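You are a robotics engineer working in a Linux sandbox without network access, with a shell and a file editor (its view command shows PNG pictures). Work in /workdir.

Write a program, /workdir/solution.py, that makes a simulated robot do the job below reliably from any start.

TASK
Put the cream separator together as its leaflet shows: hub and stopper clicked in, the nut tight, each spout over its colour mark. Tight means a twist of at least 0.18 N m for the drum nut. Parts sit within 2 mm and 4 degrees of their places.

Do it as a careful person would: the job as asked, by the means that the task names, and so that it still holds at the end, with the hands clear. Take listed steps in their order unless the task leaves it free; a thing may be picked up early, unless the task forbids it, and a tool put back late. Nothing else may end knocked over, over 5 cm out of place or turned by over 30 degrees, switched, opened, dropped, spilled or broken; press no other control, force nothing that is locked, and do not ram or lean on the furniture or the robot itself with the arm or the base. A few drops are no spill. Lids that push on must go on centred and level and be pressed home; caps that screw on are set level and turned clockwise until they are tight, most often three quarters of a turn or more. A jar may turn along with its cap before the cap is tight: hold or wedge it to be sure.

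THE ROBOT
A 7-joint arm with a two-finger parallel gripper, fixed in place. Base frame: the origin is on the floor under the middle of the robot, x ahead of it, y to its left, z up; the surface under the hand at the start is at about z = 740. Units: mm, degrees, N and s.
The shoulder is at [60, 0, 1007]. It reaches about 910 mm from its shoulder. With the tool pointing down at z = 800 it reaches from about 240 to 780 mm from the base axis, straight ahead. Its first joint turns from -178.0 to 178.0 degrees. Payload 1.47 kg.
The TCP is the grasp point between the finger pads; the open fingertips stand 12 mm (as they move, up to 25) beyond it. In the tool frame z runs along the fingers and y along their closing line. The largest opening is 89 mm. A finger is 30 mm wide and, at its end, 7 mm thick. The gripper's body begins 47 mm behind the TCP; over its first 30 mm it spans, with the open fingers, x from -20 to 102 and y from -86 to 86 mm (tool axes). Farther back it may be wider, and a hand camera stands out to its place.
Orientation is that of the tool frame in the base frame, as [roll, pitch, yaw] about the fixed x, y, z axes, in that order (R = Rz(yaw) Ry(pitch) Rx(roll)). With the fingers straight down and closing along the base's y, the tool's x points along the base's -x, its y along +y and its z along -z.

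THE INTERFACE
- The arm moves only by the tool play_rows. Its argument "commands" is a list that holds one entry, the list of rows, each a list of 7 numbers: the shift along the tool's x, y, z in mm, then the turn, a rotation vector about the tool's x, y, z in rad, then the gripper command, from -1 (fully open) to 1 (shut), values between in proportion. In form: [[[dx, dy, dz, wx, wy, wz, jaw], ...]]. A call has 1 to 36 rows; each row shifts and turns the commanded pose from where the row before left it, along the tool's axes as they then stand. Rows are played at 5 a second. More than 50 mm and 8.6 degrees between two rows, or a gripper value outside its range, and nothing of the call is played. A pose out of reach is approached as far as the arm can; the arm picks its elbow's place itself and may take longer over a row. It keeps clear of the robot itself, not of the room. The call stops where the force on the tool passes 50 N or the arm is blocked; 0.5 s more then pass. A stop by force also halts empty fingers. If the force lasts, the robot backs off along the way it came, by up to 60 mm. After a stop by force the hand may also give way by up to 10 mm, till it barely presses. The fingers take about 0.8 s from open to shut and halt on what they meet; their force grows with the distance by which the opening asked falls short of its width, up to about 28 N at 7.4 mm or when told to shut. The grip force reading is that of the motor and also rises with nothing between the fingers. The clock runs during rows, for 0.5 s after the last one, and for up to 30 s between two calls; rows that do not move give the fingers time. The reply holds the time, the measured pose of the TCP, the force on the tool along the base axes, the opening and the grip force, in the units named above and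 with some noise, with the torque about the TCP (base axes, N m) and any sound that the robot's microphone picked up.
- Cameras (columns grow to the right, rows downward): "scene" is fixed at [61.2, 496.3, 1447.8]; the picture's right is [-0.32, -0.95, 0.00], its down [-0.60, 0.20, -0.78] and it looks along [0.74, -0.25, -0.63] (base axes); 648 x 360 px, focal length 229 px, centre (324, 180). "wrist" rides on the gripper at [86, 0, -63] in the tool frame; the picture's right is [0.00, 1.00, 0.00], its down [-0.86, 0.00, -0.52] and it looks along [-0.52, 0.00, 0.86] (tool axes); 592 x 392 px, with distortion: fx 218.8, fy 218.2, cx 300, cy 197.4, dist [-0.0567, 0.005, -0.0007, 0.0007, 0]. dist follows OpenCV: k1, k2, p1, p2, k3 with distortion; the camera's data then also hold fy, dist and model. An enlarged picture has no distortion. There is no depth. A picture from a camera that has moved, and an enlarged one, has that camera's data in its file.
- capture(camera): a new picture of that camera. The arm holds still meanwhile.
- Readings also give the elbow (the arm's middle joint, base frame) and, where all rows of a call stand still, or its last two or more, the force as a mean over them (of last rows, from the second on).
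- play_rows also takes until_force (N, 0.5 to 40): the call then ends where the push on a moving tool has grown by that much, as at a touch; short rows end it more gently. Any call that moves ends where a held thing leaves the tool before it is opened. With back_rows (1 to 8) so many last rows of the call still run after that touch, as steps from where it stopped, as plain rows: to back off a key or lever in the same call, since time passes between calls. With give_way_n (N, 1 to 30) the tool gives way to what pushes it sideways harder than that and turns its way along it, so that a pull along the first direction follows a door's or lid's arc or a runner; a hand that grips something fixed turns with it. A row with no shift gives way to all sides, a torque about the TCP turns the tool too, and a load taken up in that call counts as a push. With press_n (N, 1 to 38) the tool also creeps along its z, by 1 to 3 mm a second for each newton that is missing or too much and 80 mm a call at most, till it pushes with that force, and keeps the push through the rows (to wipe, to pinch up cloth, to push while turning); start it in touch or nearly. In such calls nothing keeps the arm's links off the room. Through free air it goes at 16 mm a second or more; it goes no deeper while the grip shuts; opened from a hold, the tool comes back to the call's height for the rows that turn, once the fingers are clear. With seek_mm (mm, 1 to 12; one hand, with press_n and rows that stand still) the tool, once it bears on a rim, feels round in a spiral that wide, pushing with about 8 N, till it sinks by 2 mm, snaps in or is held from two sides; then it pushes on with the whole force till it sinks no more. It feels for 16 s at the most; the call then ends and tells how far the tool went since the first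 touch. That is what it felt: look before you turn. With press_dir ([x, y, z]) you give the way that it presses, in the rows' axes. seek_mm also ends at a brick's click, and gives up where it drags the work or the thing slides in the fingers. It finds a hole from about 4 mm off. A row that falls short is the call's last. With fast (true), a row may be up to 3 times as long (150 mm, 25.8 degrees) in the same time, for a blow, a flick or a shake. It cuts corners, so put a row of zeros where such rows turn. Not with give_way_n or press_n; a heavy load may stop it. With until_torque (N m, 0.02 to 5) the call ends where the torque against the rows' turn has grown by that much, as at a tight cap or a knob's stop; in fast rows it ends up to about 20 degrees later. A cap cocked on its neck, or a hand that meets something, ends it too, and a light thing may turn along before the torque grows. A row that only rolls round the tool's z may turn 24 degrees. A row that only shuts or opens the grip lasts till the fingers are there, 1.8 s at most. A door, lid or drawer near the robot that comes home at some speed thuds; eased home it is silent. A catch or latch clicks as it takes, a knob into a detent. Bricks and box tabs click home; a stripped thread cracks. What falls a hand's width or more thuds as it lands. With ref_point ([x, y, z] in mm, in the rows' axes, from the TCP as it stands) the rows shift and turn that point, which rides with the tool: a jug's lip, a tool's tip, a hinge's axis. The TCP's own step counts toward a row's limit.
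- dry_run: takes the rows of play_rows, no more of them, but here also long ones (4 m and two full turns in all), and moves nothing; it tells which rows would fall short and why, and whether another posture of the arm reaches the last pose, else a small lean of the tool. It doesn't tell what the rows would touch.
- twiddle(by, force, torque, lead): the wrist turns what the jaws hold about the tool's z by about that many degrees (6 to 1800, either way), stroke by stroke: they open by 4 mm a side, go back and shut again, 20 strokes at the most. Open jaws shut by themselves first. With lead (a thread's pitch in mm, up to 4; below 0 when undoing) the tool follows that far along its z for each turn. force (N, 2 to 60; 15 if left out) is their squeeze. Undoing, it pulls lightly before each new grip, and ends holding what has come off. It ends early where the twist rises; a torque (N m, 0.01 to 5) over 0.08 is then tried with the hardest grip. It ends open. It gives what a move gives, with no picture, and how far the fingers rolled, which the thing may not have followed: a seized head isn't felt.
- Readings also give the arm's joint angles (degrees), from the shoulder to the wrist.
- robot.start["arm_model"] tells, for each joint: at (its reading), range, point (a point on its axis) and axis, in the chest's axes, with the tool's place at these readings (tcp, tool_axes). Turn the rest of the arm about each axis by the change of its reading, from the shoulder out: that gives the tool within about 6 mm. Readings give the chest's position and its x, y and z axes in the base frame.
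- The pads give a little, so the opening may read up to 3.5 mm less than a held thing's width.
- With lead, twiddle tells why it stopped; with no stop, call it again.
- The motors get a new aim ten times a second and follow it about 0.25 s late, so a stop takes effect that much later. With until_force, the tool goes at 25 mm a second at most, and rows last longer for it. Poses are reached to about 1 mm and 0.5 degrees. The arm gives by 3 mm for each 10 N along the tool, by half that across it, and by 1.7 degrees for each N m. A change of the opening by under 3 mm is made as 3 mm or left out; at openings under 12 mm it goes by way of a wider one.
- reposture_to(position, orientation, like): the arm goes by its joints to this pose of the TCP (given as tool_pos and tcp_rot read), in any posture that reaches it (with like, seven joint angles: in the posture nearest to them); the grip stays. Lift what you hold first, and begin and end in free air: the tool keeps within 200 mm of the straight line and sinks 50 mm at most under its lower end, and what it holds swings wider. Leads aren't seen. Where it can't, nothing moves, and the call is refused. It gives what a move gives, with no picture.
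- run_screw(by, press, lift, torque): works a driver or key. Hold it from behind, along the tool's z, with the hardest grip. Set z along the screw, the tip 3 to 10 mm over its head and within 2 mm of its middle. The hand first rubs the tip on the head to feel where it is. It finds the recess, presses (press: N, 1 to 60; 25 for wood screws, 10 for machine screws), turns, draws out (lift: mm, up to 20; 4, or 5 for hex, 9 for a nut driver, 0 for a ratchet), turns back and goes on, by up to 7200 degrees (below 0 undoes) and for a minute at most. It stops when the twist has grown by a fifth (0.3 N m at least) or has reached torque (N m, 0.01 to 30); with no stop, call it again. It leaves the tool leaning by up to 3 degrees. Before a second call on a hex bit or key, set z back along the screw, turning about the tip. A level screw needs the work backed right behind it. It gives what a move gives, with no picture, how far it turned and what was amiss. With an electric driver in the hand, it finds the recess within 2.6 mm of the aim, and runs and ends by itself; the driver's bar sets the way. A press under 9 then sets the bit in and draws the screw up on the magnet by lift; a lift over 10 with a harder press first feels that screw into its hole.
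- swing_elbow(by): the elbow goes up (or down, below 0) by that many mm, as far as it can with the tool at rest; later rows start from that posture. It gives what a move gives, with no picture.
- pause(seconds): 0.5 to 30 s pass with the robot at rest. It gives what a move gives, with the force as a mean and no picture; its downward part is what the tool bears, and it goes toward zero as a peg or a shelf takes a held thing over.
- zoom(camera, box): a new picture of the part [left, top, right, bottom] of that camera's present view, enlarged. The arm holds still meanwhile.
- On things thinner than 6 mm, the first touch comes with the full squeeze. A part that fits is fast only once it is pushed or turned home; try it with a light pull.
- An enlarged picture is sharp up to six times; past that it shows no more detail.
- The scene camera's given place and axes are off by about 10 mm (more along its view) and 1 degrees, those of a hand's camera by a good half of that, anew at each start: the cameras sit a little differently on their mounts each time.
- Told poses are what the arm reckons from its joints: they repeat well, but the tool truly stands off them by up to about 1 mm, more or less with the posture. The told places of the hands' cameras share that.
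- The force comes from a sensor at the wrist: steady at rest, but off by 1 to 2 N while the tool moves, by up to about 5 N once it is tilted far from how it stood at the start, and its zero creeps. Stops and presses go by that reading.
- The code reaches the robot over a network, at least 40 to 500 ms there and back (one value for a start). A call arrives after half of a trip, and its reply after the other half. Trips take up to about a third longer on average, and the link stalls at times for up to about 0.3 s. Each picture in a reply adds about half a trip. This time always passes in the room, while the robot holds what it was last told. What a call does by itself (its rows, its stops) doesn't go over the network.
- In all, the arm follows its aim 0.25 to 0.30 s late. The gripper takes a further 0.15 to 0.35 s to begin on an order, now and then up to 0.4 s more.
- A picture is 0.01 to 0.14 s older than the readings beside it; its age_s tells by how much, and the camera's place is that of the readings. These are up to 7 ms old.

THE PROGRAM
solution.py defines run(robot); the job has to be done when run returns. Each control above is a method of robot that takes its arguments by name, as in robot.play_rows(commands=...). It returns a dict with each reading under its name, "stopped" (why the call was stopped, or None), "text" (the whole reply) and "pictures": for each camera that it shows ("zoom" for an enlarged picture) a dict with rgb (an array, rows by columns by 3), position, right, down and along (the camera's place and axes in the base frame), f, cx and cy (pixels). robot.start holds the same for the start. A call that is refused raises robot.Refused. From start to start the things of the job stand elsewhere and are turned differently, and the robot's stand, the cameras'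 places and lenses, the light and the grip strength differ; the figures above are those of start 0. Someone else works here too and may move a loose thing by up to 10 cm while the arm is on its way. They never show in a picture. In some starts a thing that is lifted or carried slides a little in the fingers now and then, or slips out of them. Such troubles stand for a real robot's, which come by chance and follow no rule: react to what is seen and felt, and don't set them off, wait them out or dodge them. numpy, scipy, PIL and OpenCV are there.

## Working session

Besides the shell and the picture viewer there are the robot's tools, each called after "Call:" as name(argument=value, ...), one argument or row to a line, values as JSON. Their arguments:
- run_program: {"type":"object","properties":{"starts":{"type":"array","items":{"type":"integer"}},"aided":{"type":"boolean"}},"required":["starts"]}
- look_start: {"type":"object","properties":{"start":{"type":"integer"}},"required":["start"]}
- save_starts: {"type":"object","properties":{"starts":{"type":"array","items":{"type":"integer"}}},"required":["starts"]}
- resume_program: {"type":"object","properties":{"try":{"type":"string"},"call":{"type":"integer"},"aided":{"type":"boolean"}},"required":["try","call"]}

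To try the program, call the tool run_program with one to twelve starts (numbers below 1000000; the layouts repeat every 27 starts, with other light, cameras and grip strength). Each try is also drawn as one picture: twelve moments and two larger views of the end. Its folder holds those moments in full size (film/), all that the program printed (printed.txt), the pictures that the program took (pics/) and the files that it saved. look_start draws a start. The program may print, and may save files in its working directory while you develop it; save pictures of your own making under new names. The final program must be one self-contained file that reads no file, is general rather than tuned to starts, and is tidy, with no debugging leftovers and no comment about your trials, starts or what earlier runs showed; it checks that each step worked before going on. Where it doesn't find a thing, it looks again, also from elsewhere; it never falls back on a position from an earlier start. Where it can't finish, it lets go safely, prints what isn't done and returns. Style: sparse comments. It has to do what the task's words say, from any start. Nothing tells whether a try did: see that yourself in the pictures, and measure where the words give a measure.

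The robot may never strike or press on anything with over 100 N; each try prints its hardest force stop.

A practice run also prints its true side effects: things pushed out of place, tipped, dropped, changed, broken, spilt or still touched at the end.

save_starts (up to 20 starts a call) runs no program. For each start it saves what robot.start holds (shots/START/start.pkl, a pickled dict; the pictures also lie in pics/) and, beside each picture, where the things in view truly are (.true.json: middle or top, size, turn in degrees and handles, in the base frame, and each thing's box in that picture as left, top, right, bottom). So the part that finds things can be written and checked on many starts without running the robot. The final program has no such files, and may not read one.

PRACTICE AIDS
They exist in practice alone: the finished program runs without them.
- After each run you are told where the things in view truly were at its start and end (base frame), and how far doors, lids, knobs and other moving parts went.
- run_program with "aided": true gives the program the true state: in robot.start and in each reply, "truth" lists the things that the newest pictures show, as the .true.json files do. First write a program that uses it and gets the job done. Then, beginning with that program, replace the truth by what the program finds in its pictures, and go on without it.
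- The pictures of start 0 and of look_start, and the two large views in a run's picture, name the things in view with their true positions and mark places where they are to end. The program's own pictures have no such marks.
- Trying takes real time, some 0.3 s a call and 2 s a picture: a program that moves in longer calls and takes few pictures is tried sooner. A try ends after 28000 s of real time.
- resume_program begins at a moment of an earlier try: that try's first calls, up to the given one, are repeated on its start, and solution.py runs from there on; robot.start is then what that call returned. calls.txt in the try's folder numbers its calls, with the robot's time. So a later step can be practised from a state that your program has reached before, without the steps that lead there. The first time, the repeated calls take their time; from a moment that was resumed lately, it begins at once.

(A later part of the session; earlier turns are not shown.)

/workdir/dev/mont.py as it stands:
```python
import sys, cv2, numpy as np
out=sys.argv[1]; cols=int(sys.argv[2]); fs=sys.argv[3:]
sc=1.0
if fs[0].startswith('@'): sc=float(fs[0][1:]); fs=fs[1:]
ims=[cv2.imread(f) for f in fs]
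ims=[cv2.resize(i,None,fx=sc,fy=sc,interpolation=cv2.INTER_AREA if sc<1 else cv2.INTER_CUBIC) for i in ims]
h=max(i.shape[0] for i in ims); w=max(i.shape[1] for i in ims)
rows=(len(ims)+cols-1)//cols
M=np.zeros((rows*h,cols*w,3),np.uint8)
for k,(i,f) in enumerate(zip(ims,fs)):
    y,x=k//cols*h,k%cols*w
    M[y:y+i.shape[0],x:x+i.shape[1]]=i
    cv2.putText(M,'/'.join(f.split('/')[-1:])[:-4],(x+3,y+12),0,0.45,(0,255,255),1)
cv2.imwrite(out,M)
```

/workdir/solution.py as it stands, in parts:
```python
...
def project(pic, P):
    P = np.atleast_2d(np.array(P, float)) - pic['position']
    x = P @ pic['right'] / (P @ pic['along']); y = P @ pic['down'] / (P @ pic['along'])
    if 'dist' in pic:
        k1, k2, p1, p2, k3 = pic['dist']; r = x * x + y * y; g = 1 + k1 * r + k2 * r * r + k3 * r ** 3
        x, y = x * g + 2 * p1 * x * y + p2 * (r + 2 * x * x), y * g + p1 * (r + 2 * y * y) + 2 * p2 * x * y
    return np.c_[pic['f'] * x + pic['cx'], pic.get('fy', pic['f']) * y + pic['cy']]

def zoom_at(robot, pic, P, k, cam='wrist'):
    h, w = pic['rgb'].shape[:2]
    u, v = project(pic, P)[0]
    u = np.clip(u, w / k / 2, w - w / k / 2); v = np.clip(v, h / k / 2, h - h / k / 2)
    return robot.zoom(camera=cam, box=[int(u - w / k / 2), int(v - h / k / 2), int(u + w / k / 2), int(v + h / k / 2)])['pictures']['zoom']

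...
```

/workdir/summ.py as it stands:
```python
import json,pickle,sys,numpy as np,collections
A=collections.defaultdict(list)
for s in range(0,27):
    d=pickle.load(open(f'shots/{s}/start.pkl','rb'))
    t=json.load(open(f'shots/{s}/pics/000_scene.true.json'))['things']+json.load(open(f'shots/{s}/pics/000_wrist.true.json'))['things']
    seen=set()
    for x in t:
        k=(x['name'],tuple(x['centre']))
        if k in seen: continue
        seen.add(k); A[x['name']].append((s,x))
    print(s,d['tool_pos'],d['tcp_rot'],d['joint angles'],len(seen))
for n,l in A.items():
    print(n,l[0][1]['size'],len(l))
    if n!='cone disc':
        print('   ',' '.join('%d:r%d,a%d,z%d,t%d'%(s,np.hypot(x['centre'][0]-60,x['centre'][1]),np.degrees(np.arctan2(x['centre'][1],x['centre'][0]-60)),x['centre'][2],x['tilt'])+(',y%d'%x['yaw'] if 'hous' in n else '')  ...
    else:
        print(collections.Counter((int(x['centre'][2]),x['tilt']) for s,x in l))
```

View /tmp/m.png

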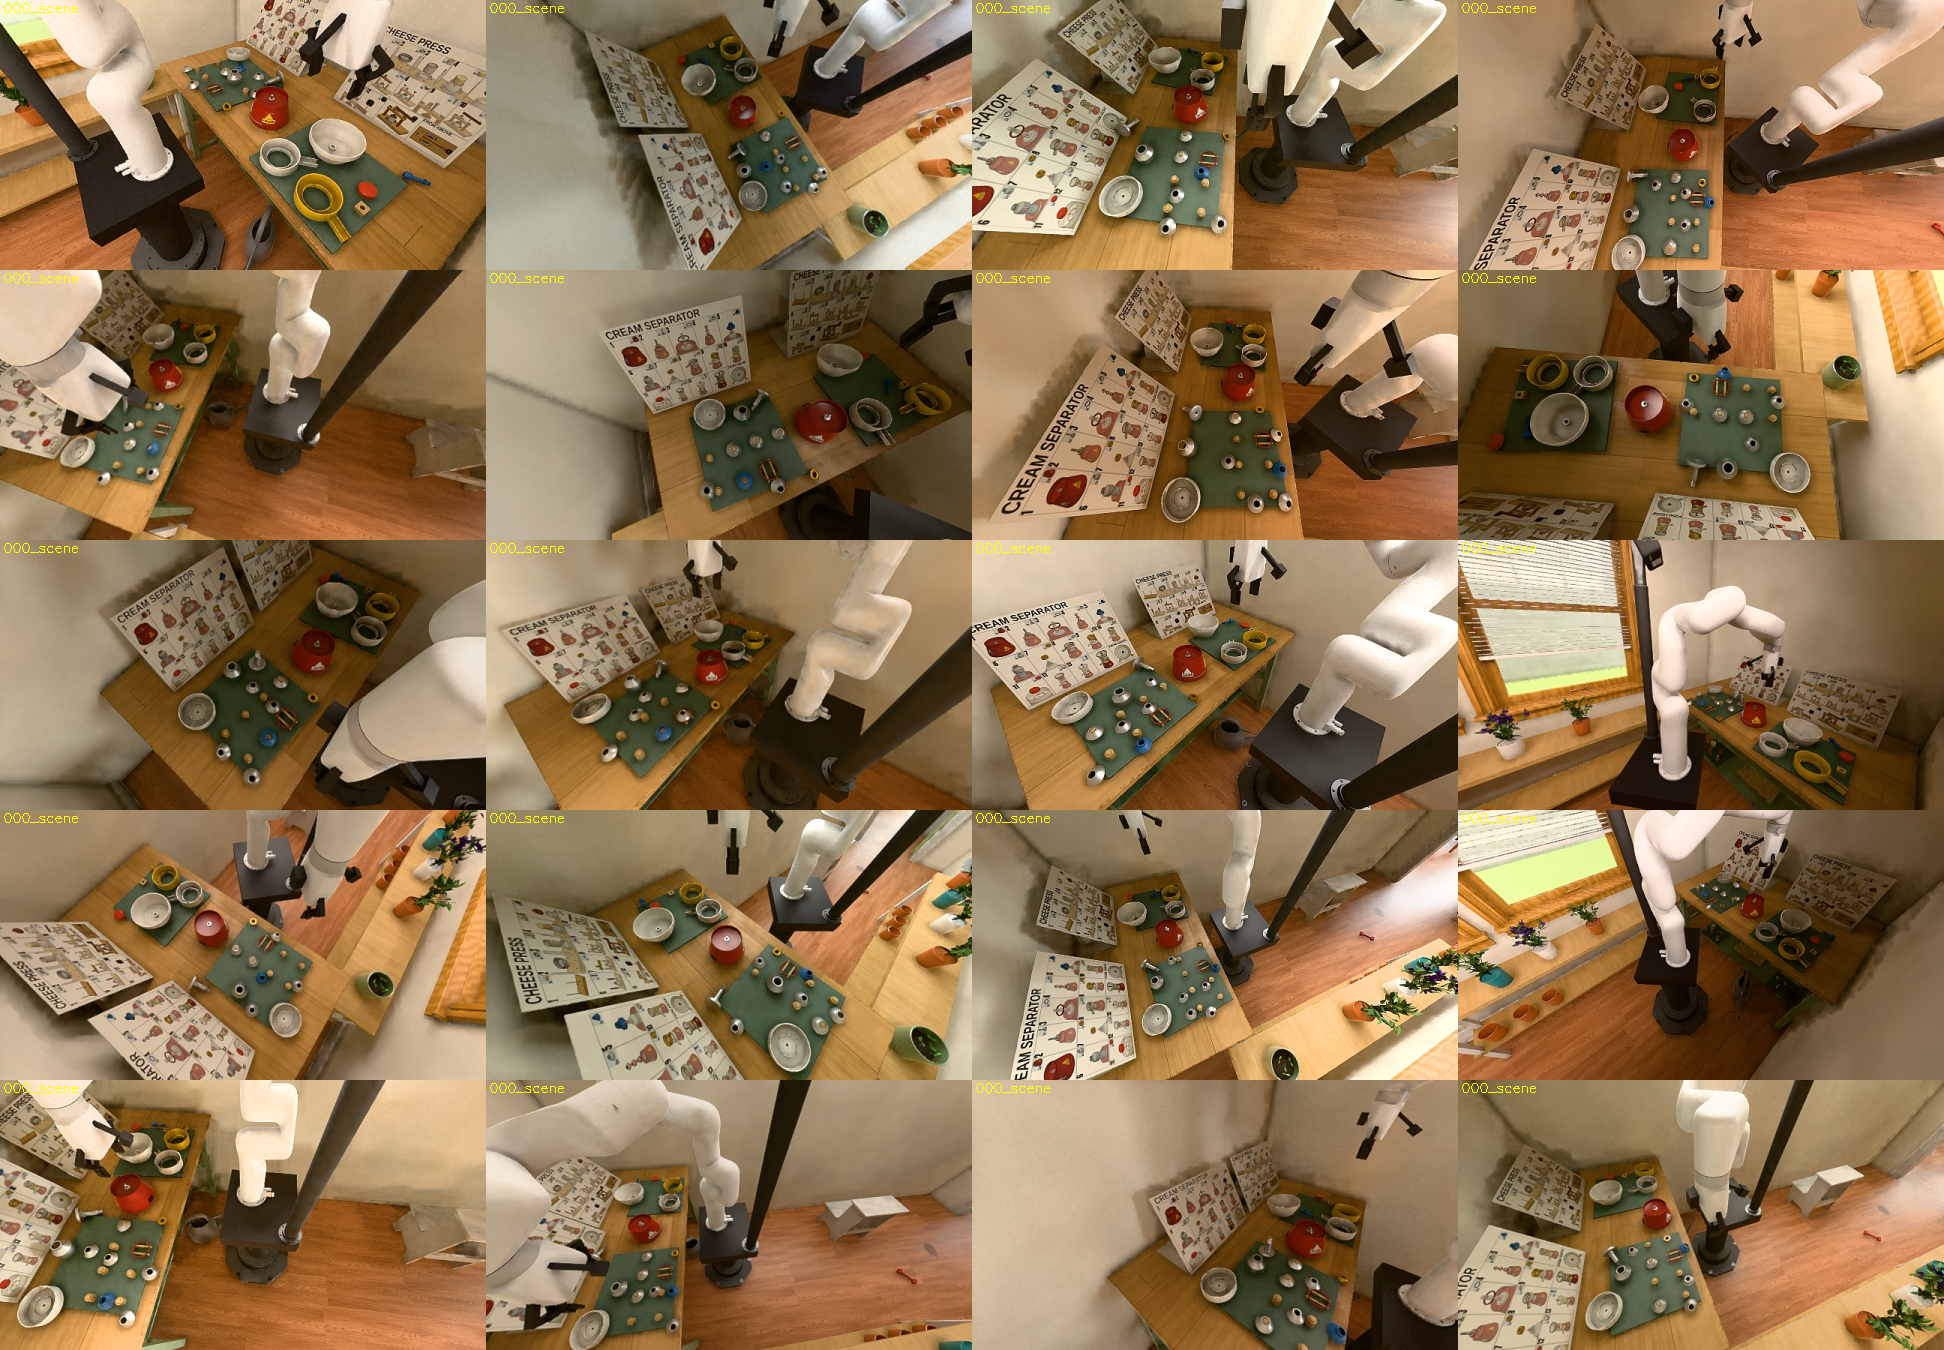

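```bash
cd /workdir
cat > dev/base.py <<'E'
import numpy as np, cv2, pickle, time
from scipy.spatial.transform import Rotation as Rot

UP = np.array([0., 0., 1.])
def unit(v):
    v = np.asarray(v, float)
    return v / np.maximum(np.linalg.norm(v, axis=-1, keepdims=True), 1e-12)
def rpy(v): return Rot.from_euler('xyz', v, degrees=True).as_matrix()
def turn(axis, deg): return Rot.from_rotvec(unit(axis) * np.radians(deg)).as_matrix()
def heading(deg): return np.array([np.cos(np.radians(deg)), np.sin(np.radians(deg)), 0.])
def down(yaw, pitch=0):
    x = heading(yaw)
    return np.c_[x, np.cross(-UP, x), -UP] @ turn([0, 1, 0], pitch)

class Kinematics:
    def __init__(self, start):
        m = start['arm_model']
        self.q0 = np.radians(m['at']); self.lim = np.radians(m['range'])
        self.pt = np.array(m['point']) + start['chest position']; self.ax = unit(m['axis'])
        self.tcp = np.array(m['tcp']) + start['chest position']; self.R0 = rpy(start['tcp_rot'])
        self.K = np.cross(np.eye(3)[None], self.ax[:, None])
        self.shoulder = self.pt[0]
    def forward(self, q):
        n = len(q); R = np.tile(np.eye(3), (n, 1, 1)); t = np.zeros((n, 3)); pts, axes = [], []
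        for i in range(7):
            pts.append(R @ self.pt[i] + t); axes.append(R @ self.ax[i])
            a = (q[:, i] - self.q0[i])[:, None, None]
            R = R @ (np.eye(3) + np.sin(a) * self.K[i] + (1 - np.cos(a)) * self.K[i] @ self.K[i])
            t = pts[-1] - R @ self.pt[i]
        return R @ self.tcp + t, R @ self.R0, np.stack(pts, 1), np.stack(axes, 1)
    def solve(self, p, R, q=None):
        p = np.reshape(p, (-1, 3)); R = np.reshape(R, (-1, 3, 3))
        if q is None:
            w = p - 240 * R[:, :, 2] - self.shoulder
            az = np.arctan2(w[:, 1], w[:, 0])
            yaw = np.arctan2(R[:, 1, 0] + R[:, 0, 1], R[:, 0, 0] - R[:, 1, 1])
            q = np.tile(np.radians([0, 10, 0, 100, 0, 80, 0.]), (len(p), 1))
            q[:, 0] = az; q[:, 6] = (az - yaw + np.pi) % (2 * np.pi) - np.pi
        q = np.array(q, float).reshape(-1, 7)
        free = [0, 1, 3, 4, 5, 6]
        for _ in range(30):
            pc, Rc, pts, axes = self.forward(q)
            e = np.c_[p - pc, 250 * Rot.from_matrix(R @ Rc.transpose(0, 2, 1)).as_rotvec()]
            J = np.concatenate([np.cross(axes, pc[:, None] - pts), 250 * axes], 2)[:, free]
            dq = np.linalg.solve(J @ J.transpose(0, 2, 1) + 100 * np.eye(6), J @ e[..., None])[..., 0]
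            q[:, free] += dq * np.minimum(1, .4 / (np.abs(dq).max(1, keepdims=True) + 1e-9))
            q = np.clip(q, self.lim[:, 0], self.lim[:, 1])
        return q, np.linalg.norm(e, axis=1)

class Arm:
    def __init__(s, robot):
        s.r = robot; s.take(robot.start); s.jaw = -1.
        if 'arm_model' in robot.start: s.kin = Kinematics(robot.start)
    def take(s, d):
        s.d = d
        if 'tool_pos' in d:
            s.p = np.array(d['tool_pos'], float); s.R = rpy(d['tcp_rot'])
        return d
    def rows(s, p, R, jaw=None, step=45., ang=8.):
        if jaw is None: jaw = s.jaw
        p = np.array(p, float)
        rv = Rot.from_matrix(s.R.T @ R).as_rotvec()
        n = int(max(1, np.ceil(np.linalg.norm(p - s.p) / step), np.ceil(np.degrees(np.linalg.norm(rv)) / ang)))
        out = []; Rc = s.R
        for i in range(n):
            out.append(list(Rc.T @ (p - s.p) / n) + list(rv / n) + [jaw])
            Rc = Rc @ Rot.from_rotvec(rv / n).as_matrix()
        return [[float(x) for x in r] for r in out]
    def go(s, p, R=None, jaw=None, step=45., **kw):
        if R is None: R = s.R
        if jaw is not None: s.jaw = jaw
        rows = s.rows(p, R, step=step)
        for i in range(0, len(rows), 36):
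            d = s.take(s.r.play_rows(commands=[rows[i:i + 36]], **kw))
        return d
    def grip(s, jaw):
        s.jaw = jaw
        return s.take(s.r.play_rows(commands=[[[0, 0, 0, 0, 0, 0, jaw]]]))
    def jump(s, p, R):
        q, e = s.kin.solve(p, R)
        d = s.take(s.r.reposture_to(position=[float(x) for x in p], orientation=Rot.from_matrix(R).as_euler('xyz', degrees=True).tolist(), like=np.degrees(q[0]).tolist()))
        return d
    def show(s, tag=''):
        d = s.d; print(tag, d['stopped'], d['time_s'], d['tool_pos'], d['tcp_rot'], 'F', d['wrist_force'], d['wrist_torque'], 'w', d['grip_width'], d['grasp_force'], [int(x) for x in d['joint angles']], d.get('sound', ''))

def project(pic, P):
    P = np.atleast_2d(np.array(P, float)) - pic['position']
    x = P @ pic['right'] / (P @ pic['along']); y = P @ pic['down'] / (P @ pic['along'])
    if 'dist' in pic:
        k1, k2, p1, p2, k3 = pic['dist']; r = x * x + y * y; g = 1 + k1 * r + k2 * r * r + k3 * r ** 3
        x, y = x * g + 2 * p1 * x * y + p2 * (r + 2 * x * x), y * g + p1 * (r + 2 * y * y) + 2 * p2 * x * y
    return np.c_[pic['f'] * x + pic['cx'], pic.get('fy', pic['f']) * y + pic['cy']]

def zoom_at(robot, pic, P, k, cam='wrist'):
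    h, w = pic['rgb'].shape[:2]
    u, v = project(pic, P)[0]
    u = np.clip(u, w / k / 2, w - w / k / 2); v = np.clip(v, h / k / 2, h - h / k / 2)
    return robot.zoom(camera=cam, box=[int(u - w / k / 2), int(v - h / k / 2), int(u + w / k / 2), int(v + h / k / 2)])['pictures']['zoom']

def save(name, pic, a=None):
    cv2.imwrite(name + '.png', pic['rgb'][..., ::-1])
    if a is not None: pic = dict(pic, tp=a.p, tR=a.R, width=a.d['grip_width'])
    pickle.dump(pic, open(name + '.pkl', 'wb'))

CAMP = np.array([86., 0, -63]); CAMA = np.array([-0.52, 0, 0.86]) / np.hypot(.52, .86)
def look_pose(P, yaw, pitch, dist, off=0):
    R = down(yaw, pitch)
    a = Rot.from_euler('y', -off, degrees=True).apply(CAMA)
    return np.array(P, float) - R @ a * dist - R @ CAMP, R
def wrist_pic(a):
    pic = dict(a.r.start['pictures']['wrist']); R0 = rpy(a.r.start['tcp_rot']); p0 = np.array(a.r.start['tool_pos'])
    pic['position'] = a.p + a.R @ R0.T @ (pic['position'] - p0)
    for k in ('right', 'down', 'along'): pic[k] = a.R @ R0.T @ pic[k]
    return pic
E
cat dev/base.py > solution.py; cat >> solution.py <<'E'
def run(robot):
    t0 = time.time()
    a = Arm(robot)
    sc = robot.start['pictures']['scene']
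    H = np.array([500, 22, 830.])
    a.jump([450, 0, 1100], down(0)); a.show('jump')
    for i, (yaw, pitch, dist, off) in enumerate([(0, 10, 220, -20), (120, 10, 220, -20), (-120, 10, 220, -20), (150, -10, 260, 15), (-150, -10, 260, 15), (60, 0, 300, 10), (-60, 0, 300, 10), (0, 0, 200, 10)]):
        p, R = look_pose(H, yaw, pitch, dist, off)
        a.jump(p, R); a.show('h%d' % i)
        save('hou%d' % i, zoom_at(robot, wrist_pic(a), H - [0, 0, 20], 2), a)
        if i in (0, 3, 7): save('spin%d' % i, zoom_at(robot, wrist_pic(a), H + [0, 0, 5], 6), a)
    print(time.time() - t0)
    P = sc['position'] + 420 * sc['along']
    z = sc['down']; x = sc['along']
    R = np.c_[x, np.cross(z, x), z]
    R = np.c_[-R[:, 0], -R[:, 1], z] if 0 else R
    P = sc['position'] + 450 * unit(sc['along'] + sc['right'] * .0 - sc['down'] * .3)
    x = unit(P - sc['position']); z = unit(np.cross(x, -sc['right'])); z = z if z[2] < 0 else -z
    R = np.c_[x, np.cross(z, x), z]
    print(P, R, a.kin.solve(P, R))
    a.jump(P, R); a.show('side')
    for j in (-1, -.5, 0, .5, 1):
        a.grip(j); a.show('j')
        save('fing%+.1f' % j, zoom_at(robot, sc, P - z * 50, 3, 'scene'), a)
        save('wf%+.1f' % j, robot.capture(camera='wrist')['pictures']['wrist'], a)
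    a.grip(0)
    a.jump(P, R @ turn(UP, 90)); a.show('side')
    save('fside', zoom_at(robot, sc, P - z * 70, 2.5, 'scene'), a)
    print(time.time() - t0)
E
```

```text
(no output)
```

Call:
run_program(
  starts=[0],
)

```text
start 0: the program crashed; ended at 38 s after 21 calls; force stops 0; side effects: none; picture: runs/007_start0/film.png
truly, at the start (base frame, mm): separator housing middle [500.0, 22.0, 790.0], turned -88.0 degrees; rubber gasket middle [394.0, 253.0, 760.0], turned -86.0 degrees; cone disc middle [483.0, 431.0, 767.0], turned -86.0 degrees; cone disc middle [488.0, 345.0, 767.0], turned -86.0 degrees; cone disc middle [494.0, 259.0, 767.0], turned -86.0 degrees; cone disc middle [499.0, 173.0, 767.0], turned -86.0 degrees; cone disc middle [383.0, 424.0, 767.0], turned -86.0 degrees; long necked disc middle [321.0, 350.0, 758.0], turned 26.0 degrees; drum hood middle [576.0, 300.0, 777.0], turned -124.0 degrees; skim milk spout middle [419.0, -196.0, 771.0], turned 50.0 degrees; cream spout middle [396.0, -358.0, 771.0], turned -8.0 degrees; float chamber middle [632.0, 439.0, 765.0], turned 68.0 degrees; hollow float middle [541.0, -435.0, 758.0], turned -53.0 degrees; milk bowl middle [567.0, -232.0, 783.0], turned -88.0 degrees; drum hub middle [649.0, 159.0, 765.0], turned 137.0 degrees; drum nut middle [378.0, 155.0, 756.0], turned 79.0 degrees
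truly, at the end (base frame, mm): separator housing middle [500.0, 22.0, 790.0], turned -88.0 degrees; rubber gasket middle [394.0, 253.0, 760.0], turned -86.0 degrees; cone disc middle [483.0, 431.0, 767.0], turned -86.0 degrees; cone disc middle [488.0, 345.0, 767.0], turned -86.0 degrees; cone disc middle [494.0, 259.0, 767.0], turned -86.0 degrees; cone disc middle [499.0, 173.0, 767.0], turned -86.0 degrees; cone disc middle [383.0, 424.0, 767.0], turned -86.0 degrees; long necked disc middle [321.0, 350.0, 758.0], turned 26.0 degrees; drum hood middle [576.0, 300.0, 777.0], turned -124.0 degrees; skim milk spout middle [419.0, -196.0, 771.0], turned 50.0 degrees; cream spout middle [396.0, -358.0, 771.0], turned -8.0 degrees; float chamber middle [632.0, 439.0, 765.0], turned 68.0 degrees; hollow float middle [541.0, -435.0, 758.0], turned -53.0 degrees; milk bowl middle [567.0, -232.0, 783.0], turned -88.0 degrees; drum hub middle [649.0, 159.0, 765.0], turned 137.0 degrees; drum nut middle [378.0, 155.0, 756.0], turned 79.0 degrees
5 [450.2, 0.4, 1100.4] [179.9, 0.0, -0.1] F [0.2, 0.2, -0.2] [-0.03, 0.02, -0.01] w 88.7 0.0 [2, -16, -1, 112, 0, 84, 0] 
h0 None 5.0 [430.4, 22.2, 973.3] [179.9, -9.8, -0.2] F [0.0, 0.0, 0.0] [0.0, 0.0, -0.01] w 88.7 0.0 [3, -26, 0, 144, 0, 52, 4] 
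h1 None 8.9 [535.3, -38.0, 973.5] [179.8, -10.0, 120.0] F [-0.1, 0.4, -0.2] [-0.05, 0.0, 0.0] w 88.7 0.0 [-5, 5, -3, 108, 8, 72, -131] 
h2 None 15.1 [535.0, 81.9, 972.5] [179.8, -9.9, -120.0] F [-0.3, 0.3, 0.1] [-0.05, -0.05, 0.01] w 88.7 0.1 [18, 7, -5, 105, -6, 73, 135] 
h3 None 21.2 [395.4, 81.9, 927.4] [180.0, 10.1, 150.0] F [-0.1, 0.1, -0.2] [-0.03, -0.03, 0.0] w 88.7 0.0 [18, -27, -1, 151, -10, 49, -125] 
h4 None 27.6 [396.0, -38.0, 927.7] [180.0, 9.7, -150.0] F [-0.1, 0.0, -0.1] [-0.01, 0.0, 0.01] w 88.7 0.1 [-12, -29, 2, 153, 9, 49, 134] 
h5 None 32.1 [556.2, 118.8, 992.3] [-179.8, -0.1, 60.0] F [0.2, 0.2, -0.1] [-0.04, 0.03, 0.01] w 88.7 0.0 [10, 6, 2, 104, 0, 68, -46] 
h6 None 35.1 [555.3, -74.6, 993.3] [-179.7, 0.0, -60.0] F [-0.1, 0.5, -0.1] [-0.07, -0.02, 0.0] w 88.7 0.0 [-6, 4, -2, 107, 0, 68, 51] 
h7 None 37.1 [545.2, 22.3, 917.3] [180.0, 0.2, 0.2] F [-0.1, 0.2, 0.3] [-0.03, -0.01, 0.0] w 88.7 0.1 [-2, 6, 5, 118, 0, 56, 3] 
25.993472814559937
[ 456.58962681  365.02355789 1277.70138519] [[ 8.78643615e-01 -3.15101640e-01 -3.58742741e-01]
 [-2.91725427e-01 -9.49057931e-01  1.19102136e-01]
 [-3.77996922e-01  6.04754057e-06 -9.25806852e-01]] (array([[0.56465007, 0.74401262, 0.        , 0.14532925, 0.39234467,
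        2.42786102, 1.14404793]]), array([79.42620537]))
Traceback (most recent call last):
  File "solution.py", line 135, in run
    a.jump(P, R); a.show('side')
    ~~~~~~^^^^^^
  File "solution.py", line 81, in jump
    d = s.take(s.r.reposture_to(position=[float(x) for x in p], orientation=Rot.from_matrix(R).as_euler('xyz', degrees=True).tolist(), like=np.degrees(q[0]).tolist()))
               ~~~~~~~~~~~~~~~~^^^^^^^^^^^^^^^^^^^^^^^^^^^^^^^^^^^^^^^^^^^^^^^^^^^^^^^^^^^^^^^^^^^^^^^^^^^^^^^^^^^^^^^^^^^^^^^^^^^^^^^^^^^^^^^^^^^^^^^^^^^^^^^^^^^^^^^
Refused: it found no way there; nothing moved
```

```bash
cd /workdir; python3 dev/mont.py /tmp/m.png 3 runs/007_start0/{spin0,spin3,spin7,hou1,hou3,hou5}.png
cat dev/base.py > solution.py; cat >> solution.py <<'E'
def run(robot):
    t0 = time.time()
    a = Arm(robot)
    sc = robot.start['pictures']['scene']
    P = sc['position'] + 480 * unit(sc['along'] + sc['down'] * .1)
    x = unit(P - sc['position']); z = unit(np.cross(x, -sc['right'])); z = z if z[2] < 0 else -z
    x = -x
    R = np.c_[x, np.cross(z, x), z]
    print(P, R, a.kin.solve(P, R))
    P = np.array([350, 250, 1130.]); R = down(-30 + 0, 0)
    x = unit(P - sc['position']); z = unit(np.cross(x, -sc['right'])); z = z if z[2] < 0 else -z
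    for R in (np.c_[x, np.cross(z, x), z], np.c_[-x, np.cross(z, -x), z]):
        print(a.kin.solve(P, R))
E
python3 - <<'E'
import pickle,sys
sys.path.insert(0,'dev')
from base import *
for s in (2,4,7,8,15):
    st=pickle.load(open(f'shots/{s}/start.pkl','rb')); k=Kinematics(st); sc=st['pictures']['scene']
    P=sc['position']+np.array([0,0,-130])+unit(sc['along']*[1,1,0])*330
    x=unit(P-sc['position']); z = unit(np.cross(x, -sc['right'])); z = z if z[2] < 0 else -z
    print(s,P,project(sc,P),sc['f'],[ (np.degrees(q).astype(int),e.round()) for q,e in [k.solve(P,np.c_[g*x,np.cross(z,g*x),z]) for g in (1,-1)]])
E
```

```text
2 [ 243.54872627 -219.87564516 1156.5       ] [[323.98233389  46.73690821]] 295.1 [(array([[-31, -36,   0, 120, -21,  96, -88]]), array([0.])), (array([[-31, -36,   0, 120, -21,  96,  91]]), array([0.]))]
4 [ 430.54163124  163.04298217 1155.7       ] [[324.01854781  29.67814038]] 213.8 [(array([[ 11, -16,   0, 105,  21,  88,  95]]), array([0.])), (array([[ 11, -16,   0, 106,  21,  88, -84]]), array([0.]))]
7 [ 361.42259313  776.53242752 1153.6       ] [[324.01187449  -7.92449669]] 193.0 [(array([[ 63,  61,   0,   8,  12, 119,  46]]), array([245.])), (array([[  63,   61,    0,    8,   12,  119, -133]]), array([245.]))]
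8 [ 480.73854112  436.54921809 1154.9       ] [[323.98939625   7.62419856]] 196.8 [(array([[ 36,  52,   0,   8,  24, 121,  87]]), array([17.])), (array([[ 36,  52,   0,   8,  24, 121, -92]]), array([17.]))]
15 [ 397.39106891  312.50953762 1155.3       ] [[324.0006979   26.41928004]] 193.0 [(array([[ 34, -13,   0, 105,  18,  76, 122]]), array([0.])), (array([[ 34, -13,   0, 105,  18,  76, -57]]), array([0.]))]
```

View /tmp/m.png

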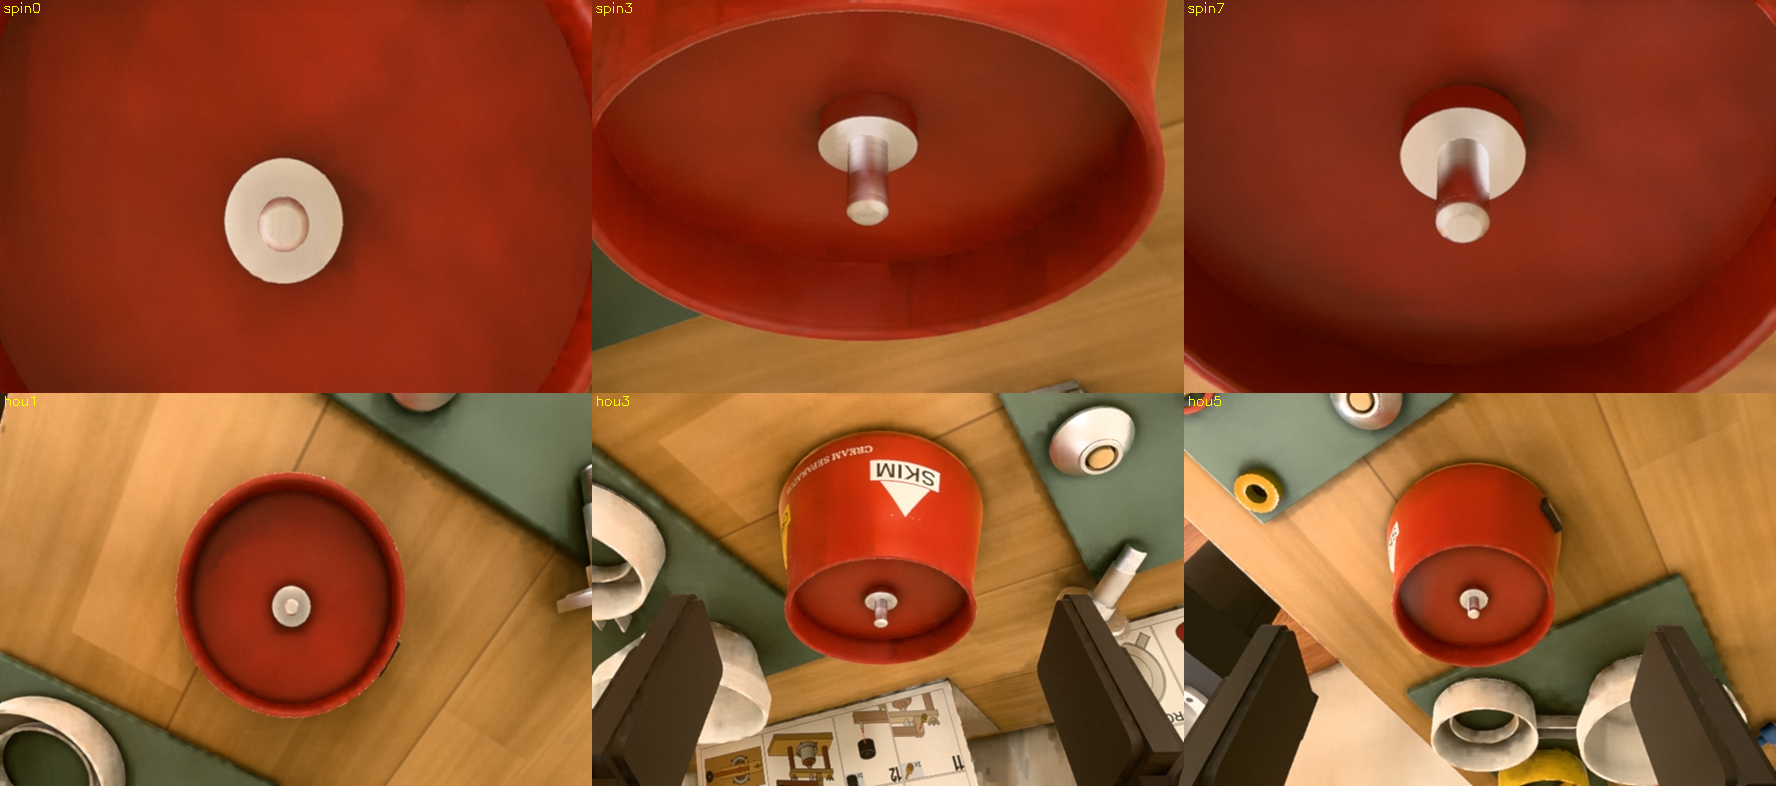

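```bash
cd /workdir; cat dev/base.py > solution.py; cat >> solution.py <<'E'
def run(robot):
    t0 = time.time()
    a = Arm(robot)
    sc = robot.start['pictures']['scene']
    P=sc['position']+np.array([0,0,-230])+unit(sc['along']*[1,1,0])*330
    x=unit(P+[0,0,50]-sc['position']); z = unit(np.cross(x, -sc['right'])); z = z if z[2] < 0 else -z
    R = np.c_[x, np.cross(z, x), z]
    a.jump(P, R); a.show('side')
    for j in (-1, -.5, 0, .5, 1):
        a.grip(j); a.show('j')
        save('fing%+.1f' % j, zoom_at(robot, sc, P - z * 40, 2.6, 'scene'), a)
        save('wf%+.1f' % j, robot.capture(camera='wrist')['pictures']['wrist'], a)
    a.grip(0)
    a.jump(P, R @ turn(UP, -90)); a.show('side')
    save('fside', zoom_at(robot, sc, P - z * 50, 2.2, 'scene'), a)
    save('fside2', zoom_at(robot, sc, P - z * 100, 1.2, 'scene'), a)
    a.jump([400,-110,1000], down(0)); 
    a.go([350,-125,800], down(0))
    for j in (1, .6, .2, -.2, -.6, -1):
        a.grip(j)
        a.go([350,-125,772], down(0))
        a.go([350,-125,742], down(0), step=1.0, until_force=3); a.show('touch %.1f' % j)
        a.take(robot.pause(seconds=.5)); a.show()
        a.go([350,-125,775], down(0))
    print(time.time() - t0)
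E
```

```text
(no output)
```

Call:
run_program(
  starts=[2],
  aided=true,
)

```text
start 2: the program ran to its end; ended at 70 s after 52 calls; force stops 0; side effects: none; picture: runs/008_start2/film.png
truly, at the start (base frame, mm): separator housing middle [490.0, -35.0, 790.0], turned -90.0 degrees; rubber gasket middle [398.0, 212.0, 760.0], turned -94.0 degrees; cone disc middle [612.0, 189.0, 759.0], turned 62.0 degrees; cone disc middle [504.0, 291.0, 767.0], turned -94.0 degrees; cone disc middle [341.0, 296.0, 756.0], turned 105.0 degrees; cone disc middle [523.0, 94.0, 759.0], turned -94.0 degrees; cone disc middle [375.0, 429.0, 755.0], turned 66.0 degrees; long necked disc middle [583.0, 290.0, 762.0], turned -19.0 degrees; drum hood middle [500.0, 214.0, 777.0], turned -15.0 degrees; skim milk spout middle [396.0, -234.0, 771.0], turned 47.0 degrees; cream spout middle [366.0, -394.0, 771.0], turned -11.0 degrees; float chamber middle [645.0, 399.0, 764.0], turned -89.0 degrees; hollow float middle [506.0, -428.0, 758.0], turned -96.0 degrees; milk bowl middle [542.0, -278.0, 783.0], turned -91.0 degrees; drum hub middle [631.0, 115.0, 764.0], turned 120.0 degrees; drum nut middle [380.0, 88.0, 755.0], turned -38.0 degrees
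truly, at the end (base frame, mm): separator housing middle [544.0, -45.0, 790.0], turned -90.0 degrees; rubber gasket middle [398.0, 212.0, 760.0], turned -94.0 degrees; cone disc middle [612.0, 189.0, 759.0], turned 62.0 degrees; cone disc middle [504.0, 291.0, 767.0], turned -94.0 degrees; cone disc middle [341.0, 296.0, 756.0], turned 105.0 degrees; cone disc middle [375.0, 429.0, 755.0], turned 66.0 degrees; drum hood middle [500.0, 214.0, 777.0], turned -15.0 degrees; skim milk spout middle [404.0, -253.0, 771.0], turned 53.0 degrees; cream spout middle [366.0, -394.0, 771.0], turned -11.0 degrees; float chamber middle [645.0, 399.0, 764.0], turned -89.0 degrees; hollow float middle [506.0, -428.0, 758.0], turned -96.0 degrees; milk bowl middle [542.0, -278.0, 783.0], turned -91.0 degrees; drum hub middle [631.0, 115.0, 764.0], turned 120.0 degrees; drum nut middle [380.0, 88.0, 755.0], turned -38.0 degrees; milk stopper middle [663.0, -487.0, 750.0], turned 34.0 degrees; spout board middle [470.0, -317.0, 752.0], turned -91.0 degrees
ed by as much as was asked; the commanded pose now lies on the row's line, as far along as the tool got 33.3 [350.5, -125.1, 764.0] [-180.0, 0.0, 0.0] F [0.3, 0.4, 0.6] [-0.05, 0.02, -0.01] w 0.0 20.8 [-19, -1, -3, 160, 0, 21, -23] 
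 None 34.6 [350.4, -125.0, 764.0] [-180.0, 0.0, 0.0] F [0.0, 0.2, 0.3] [-0.03, 0.01, -0.01] w 0.0 20.5 [-19, -1, -3, 160, 0, 21, -23] 
touch 0.6 stopped in row 9: the force on the tool changed by as much as was asked; the commanded pose now lies on the row's line, as far along as the tool got 40.9 [351.0, -124.9, 764.8] [-180.0, 0.0, 0.0] F [0.1, -0.3, 0.4] [0.04, -0.01, -0.01] w 18.2 0.1 [-19, -2, -3, 160, 0, 21, -23] 
 None 42.2 [350.9, -124.9, 764.8] [-180.0, 0.0, 0.0] F [0.4, -0.3, 0.5] [0.04, 0.01, -0.02] w 18.2 0.1 [-19, -2, -3, 160, 0, 21, -23] 
touch 0.2 stopped in row 4: the force on the tool changed by as much as was asked; the commanded pose now lies on the row's line, as far along as the tool got 47.2 [350.1, -124.3, 770.1] [-180.0, 0.0, 0.0] F [0.2, -0.1, 0.3] [0.03, 0.02, -0.02] w 36.0 0.0 [-19, -3, -3, 160, 0, 22, -22] 
 None 48.5 [350.2, -124.3, 770.2] [-180.0, -0.1, 0.0] F [0.2, -0.2, 0.1] [0.03, 0.01, -0.02] w 36.0 0.0 [-19, -3, -3, 160, 0, 22, -22] 
touch -0.2 stopped in row 3: the force on the tool changed by as much as was asked; the commanded pose now lies on the row's line, as far along as the tool got 53.6 [350.4, -124.9, 772.3] [179.9, -0.1, 0.0] F [0.0, 0.0, 0.2] [0.01, 0.01, 0.0] w 52.8 0.0 [-19, -3, -3, 160, 0, 23, -22] 
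 None 54.9 [350.6, -125.0, 772.4] [180.0, -0.1, 0.0] F [0.2, 0.1, 0.1] [-0.01, 0.02, 0.0] w 52.8 0.0 [-19, -3, -3, 160, 0, 23, -22] 
touch -0.6 stopped in row 6: the force on the tool changed by as much as was asked; the commanded pose now lies on the row's line, as far along as the tool got 60.2 [351.0, -124.9, 769.5] [179.9, 0.2, -0.1] F [0.0, 0.2, 0.4] [-0.04, -0.02, 0.0] w 71.0 0.4 [-19, -3, -3, 160, -1, 22, -22] 
 None 61.4 [350.8, -124.9, 769.6] [179.9, 0.2, -0.1] F [0.0, 0.2, 0.3] [-0.04, -0.03, 0.0] w 71.0 0.5 [-19, -3, -3, 160, 0, 23, -22] 
touch -1.0 stopped in row 11: the force on the tool changed by as much as was asked; the commanded pose now lies on the row's line, as far along as the tool got 67.8 [350.1, -125.7, 763.2] [179.8, 0.1, 0.0] F [0.0, 0.1, 0.0] [-0.02, -0.01, 0.0] w 88.8 0.0 [-19, -1, -4, 160, 0, 21, -22] 
 None 69.1 [350.1, -125.8, 763.2] [179.8, 0.1, 0.0] F [-0.3, 0.5, 0.5] [-0.06, -0.03, -0.01] w 88.8 0.0 [-19, -1, -4, 160, 0, 21, -22] 
59.59609532356262
```

```bash
cd /workdir; cut -c1-260 runs/008_start2/printed.txt | head -9; python3 dev/mont.py /tmp/m.png 3 runs/008_start2/{fing-1.0,fing+0.0,fing+1.0,fside,fside2,wf-1.0,wf+0.0,wf+1.0}.png runs/008_start2/film/07*.png
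```

```text
side None 5.2 [243.7, -219.5, 1056.2] [-180.0, 28.6, 55.3] F [1.2, -0.3, 0.0] [0.05, 0.14, -0.08] w 88.8 0.0 [-28, -39, 1, 140, -27, 84, -78] 
j None 6.2 [243.8, -219.6, 1056.5] [-180.0, 28.6, 55.2] F [0.9, -0.5, -0.2] [0.06, 0.13, -0.08] w 88.8 0.0 [-28, -39, 1, 140, -27, 84, -78] 
j None 8.4 [243.8, -219.6, 1056.5] [-180.0, 28.6, 55.2] F [0.8, -0.3, -0.1] [0.04, 0.1, -0.06] w 66.7 0.0 [-28, -39, 1, 140, -27, 84, -78] 
j None 10.8 [243.8, -219.6, 1056.5] [-180.0, 28.6, 55.2] F [0.7, -0.6, -0.1] [0.07, 0.09, -0.07] w 43.9 0.1 [-28, -39, 1, 140, -27, 84, -78] 
j None 13.3 [243.8, -219.6, 1056.5] [-180.0, 28.6, 55.2] F [0.9, -0.3, -0.2] [0.04, 0.12, -0.07] w 22.1 0.0 [-28, -39, 1, 140, -27, 84, -78] 
j None 15.8 [243.8, -219.6, 1056.5] [-180.0, 28.6, 55.2] F [0.8, -0.4, -0.3] [0.04, 0.12, -0.06] w 0.0 22.4 [-28, -39, 1, 140, -27, 84, -78] 
side None 21.2 [243.9, -219.9, 1057.0] [-151.6, 0.2, 145.5] F [0.5, -0.7, -0.1] [0.08, 0.07, -0.06] w 43.9 0.0 [-23, -39, -2, 140, -29, 85, -167] 
touch 1.0 stopped in row 10: the force on the tool changed by as much as was asked; the commanded pose now lies on the row's line, as far along as the tool got 33.3 [350.5, -125.1, 764.0] [-180.0, 0.0, 0.0] F [0.3, 0.4, 0.6] [-0.05, 0.02, -0.01] w 0.0 20.8 [-1
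 None 34.6 [350.4, -125.0, 764.0] [-180.0, 0.0, 0.0] F [0.0, 0.2, 0.3] [-0.03, 0.01, -0.01] w 0.0 20.5 [-19, -1, -3, 160, 0, 21, -23] 
```

View /tmp/m.png

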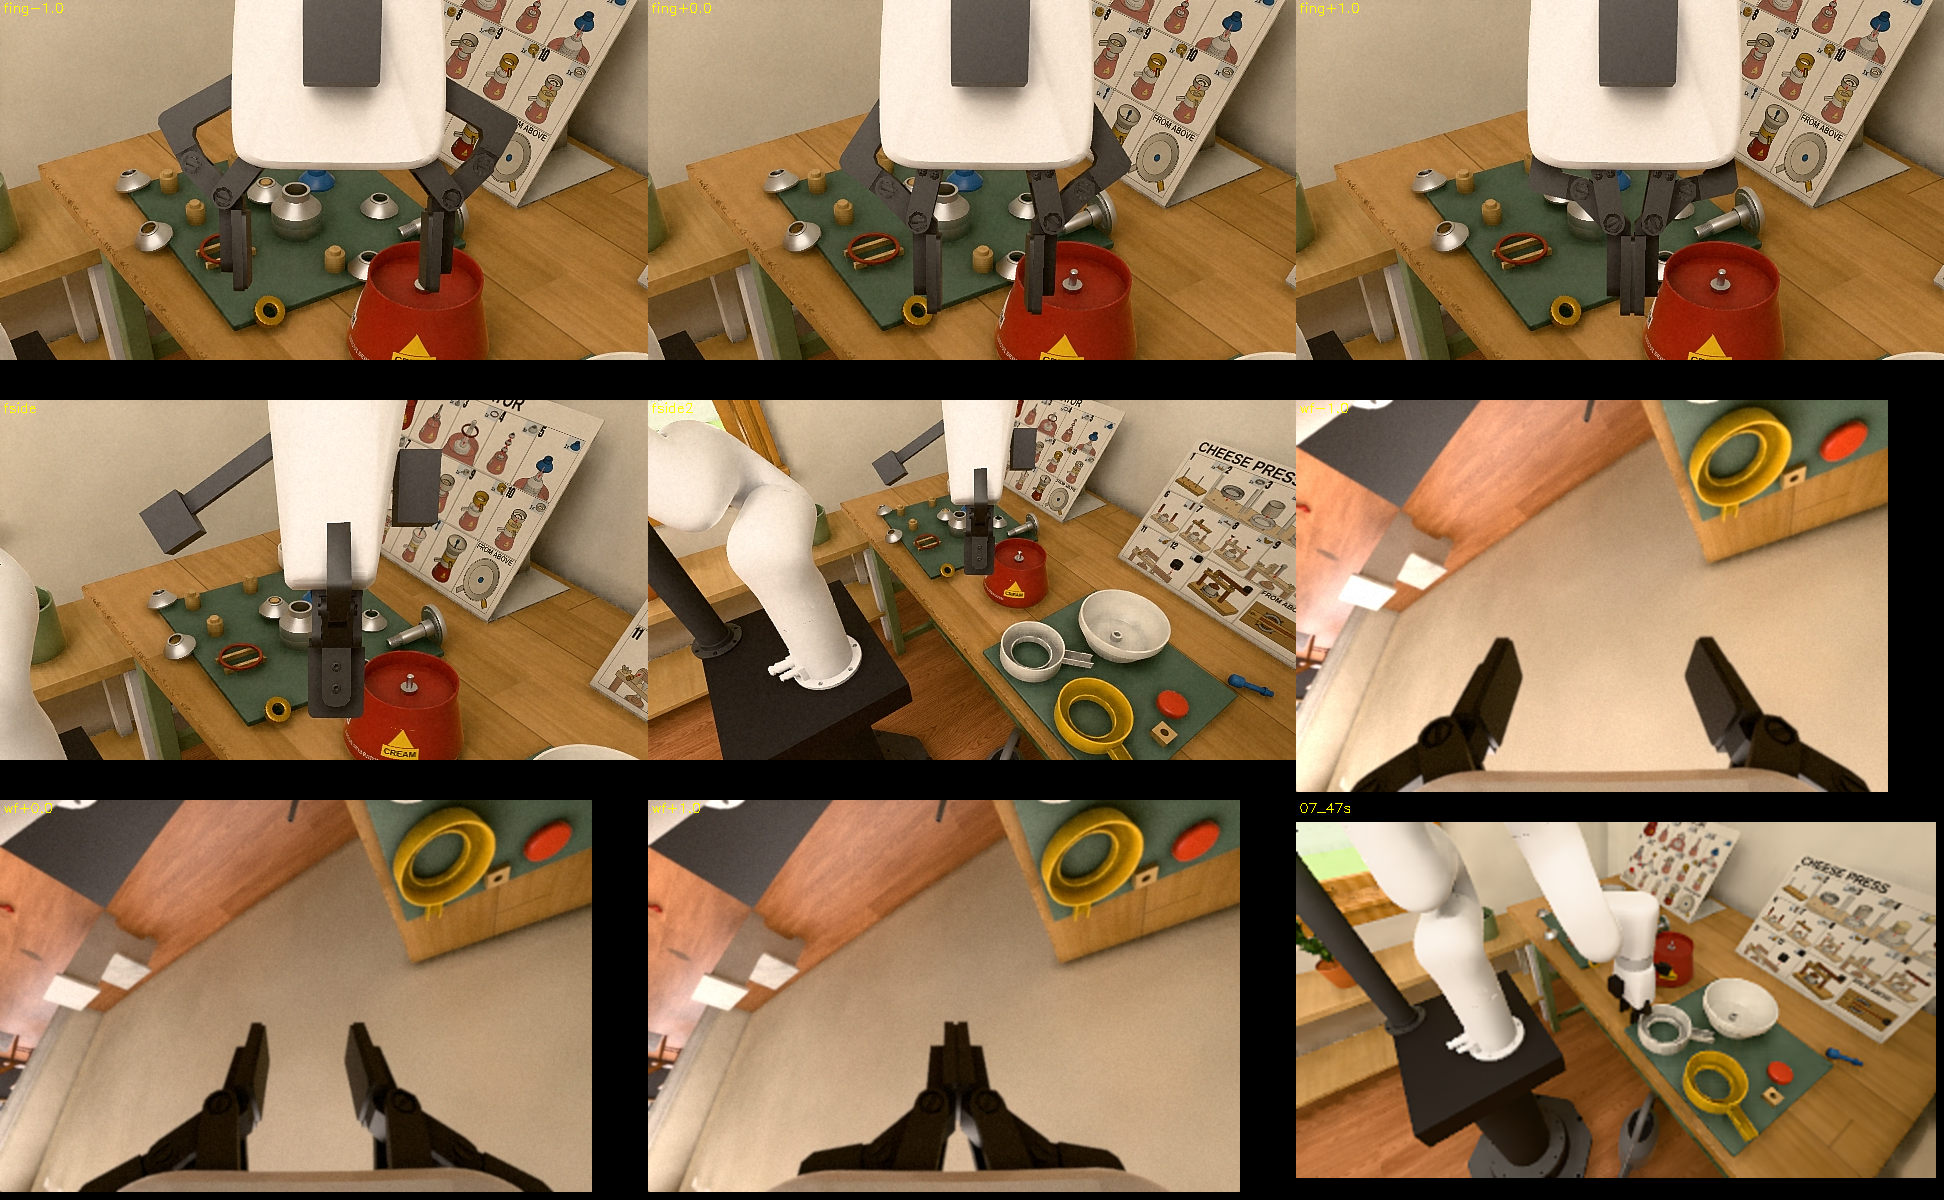

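```bash
cd /workdir
cat dev/base.py > solution.py; cat >> solution.py <<'E'
def tip(w): return np.sqrt(55**2-(w/2-9)**2)-30.04
def jw(w): return 1-2*w/88.8
def run(robot):
    a = Arm(robot)
    sc = robot.start['pictures']['scene']
    P=sc['position']+np.array([0,0,-180])+unit(sc['along']*[1,1,0])*330
    v=unit(P-sc['position'])
    def show(nm, c, k, tilts=(0, 40)):
        # c: centre of part in world at present
        loc = a.R.T @ (c - a.p); p0, R0 = a.p.copy(), a.R.copy()
        a.go(p0*[1,1,0]+[0,0,960] if np.hypot(p0[0]-60,p0[1])<600 else p0*[.85,.85,0]+[0,0,960]); p1=a.p.copy(); a.show(nm+' lifted')
        save(nm+'_hand', robot.capture(camera='wrist')['pictures']['wrist'], a)
        for t in tilts:
            z = unit(np.cross(v, -sc['right'])); z = z if z[2] < 0 else -z
            R = np.c_[v, np.cross(z, v), z] @ turn([0,1,0], -t)
            try: a.jump(P - R @ loc, R)
            except robot.Refused as e: print(e); continue
            save(nm+'_%d'%t, zoom_at(robot, sc, P, k, 'scene'), a)
        a.jump(p1, R0); a.go(p0+[0,0,40]); a.go(p0+[0,0,.5], step=10)
    def pick(nm, c, g, ztip, yaw, w0, w1, k, **kw):
        R = down(yaw); p = np.array([g[0], g[1], ztip + tip(w1)])
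        a.jump(p*([1,1,0] if np.hypot(p[0]-60,p[1])<600 else [.85,.85,0])+[0,0,930], R); a.go(p+[0,0,70], R, jaw=jw(w0)); a.go(p, R, step=15); a.grip(1); a.show(nm)
        show(nm, np.array(c, float), k, **kw)
        a.grip(jw(w0)); a.go(a.p+[0,0,100]); a.go(a.p*[.85,.85,0]+[0,0,930])
    c = np.array([366,-394,771])+27.5*heading(-11+90)
    pick('cream', c, c+55.5*heading(-130), 772, -40, 30, 4, 3.5)
    pick('bowl', [542,-278,783], [542,-278], 765, -30, 50, 18, 3)
    pick('float', [506,-428,758], [506,-428], 752, -40, 70, 48, 6)
    pick('disc', [504,291,767], [504,291], 755, 30, 75, 50, 6)
    pick('blue', [583,290,762], [583,290], 751, 30, 75, 50, 6)
    pick('hood', [500,214,777], [500,214], 770, 70, 85, 62, 6)
E
```

```text
(no output)
```

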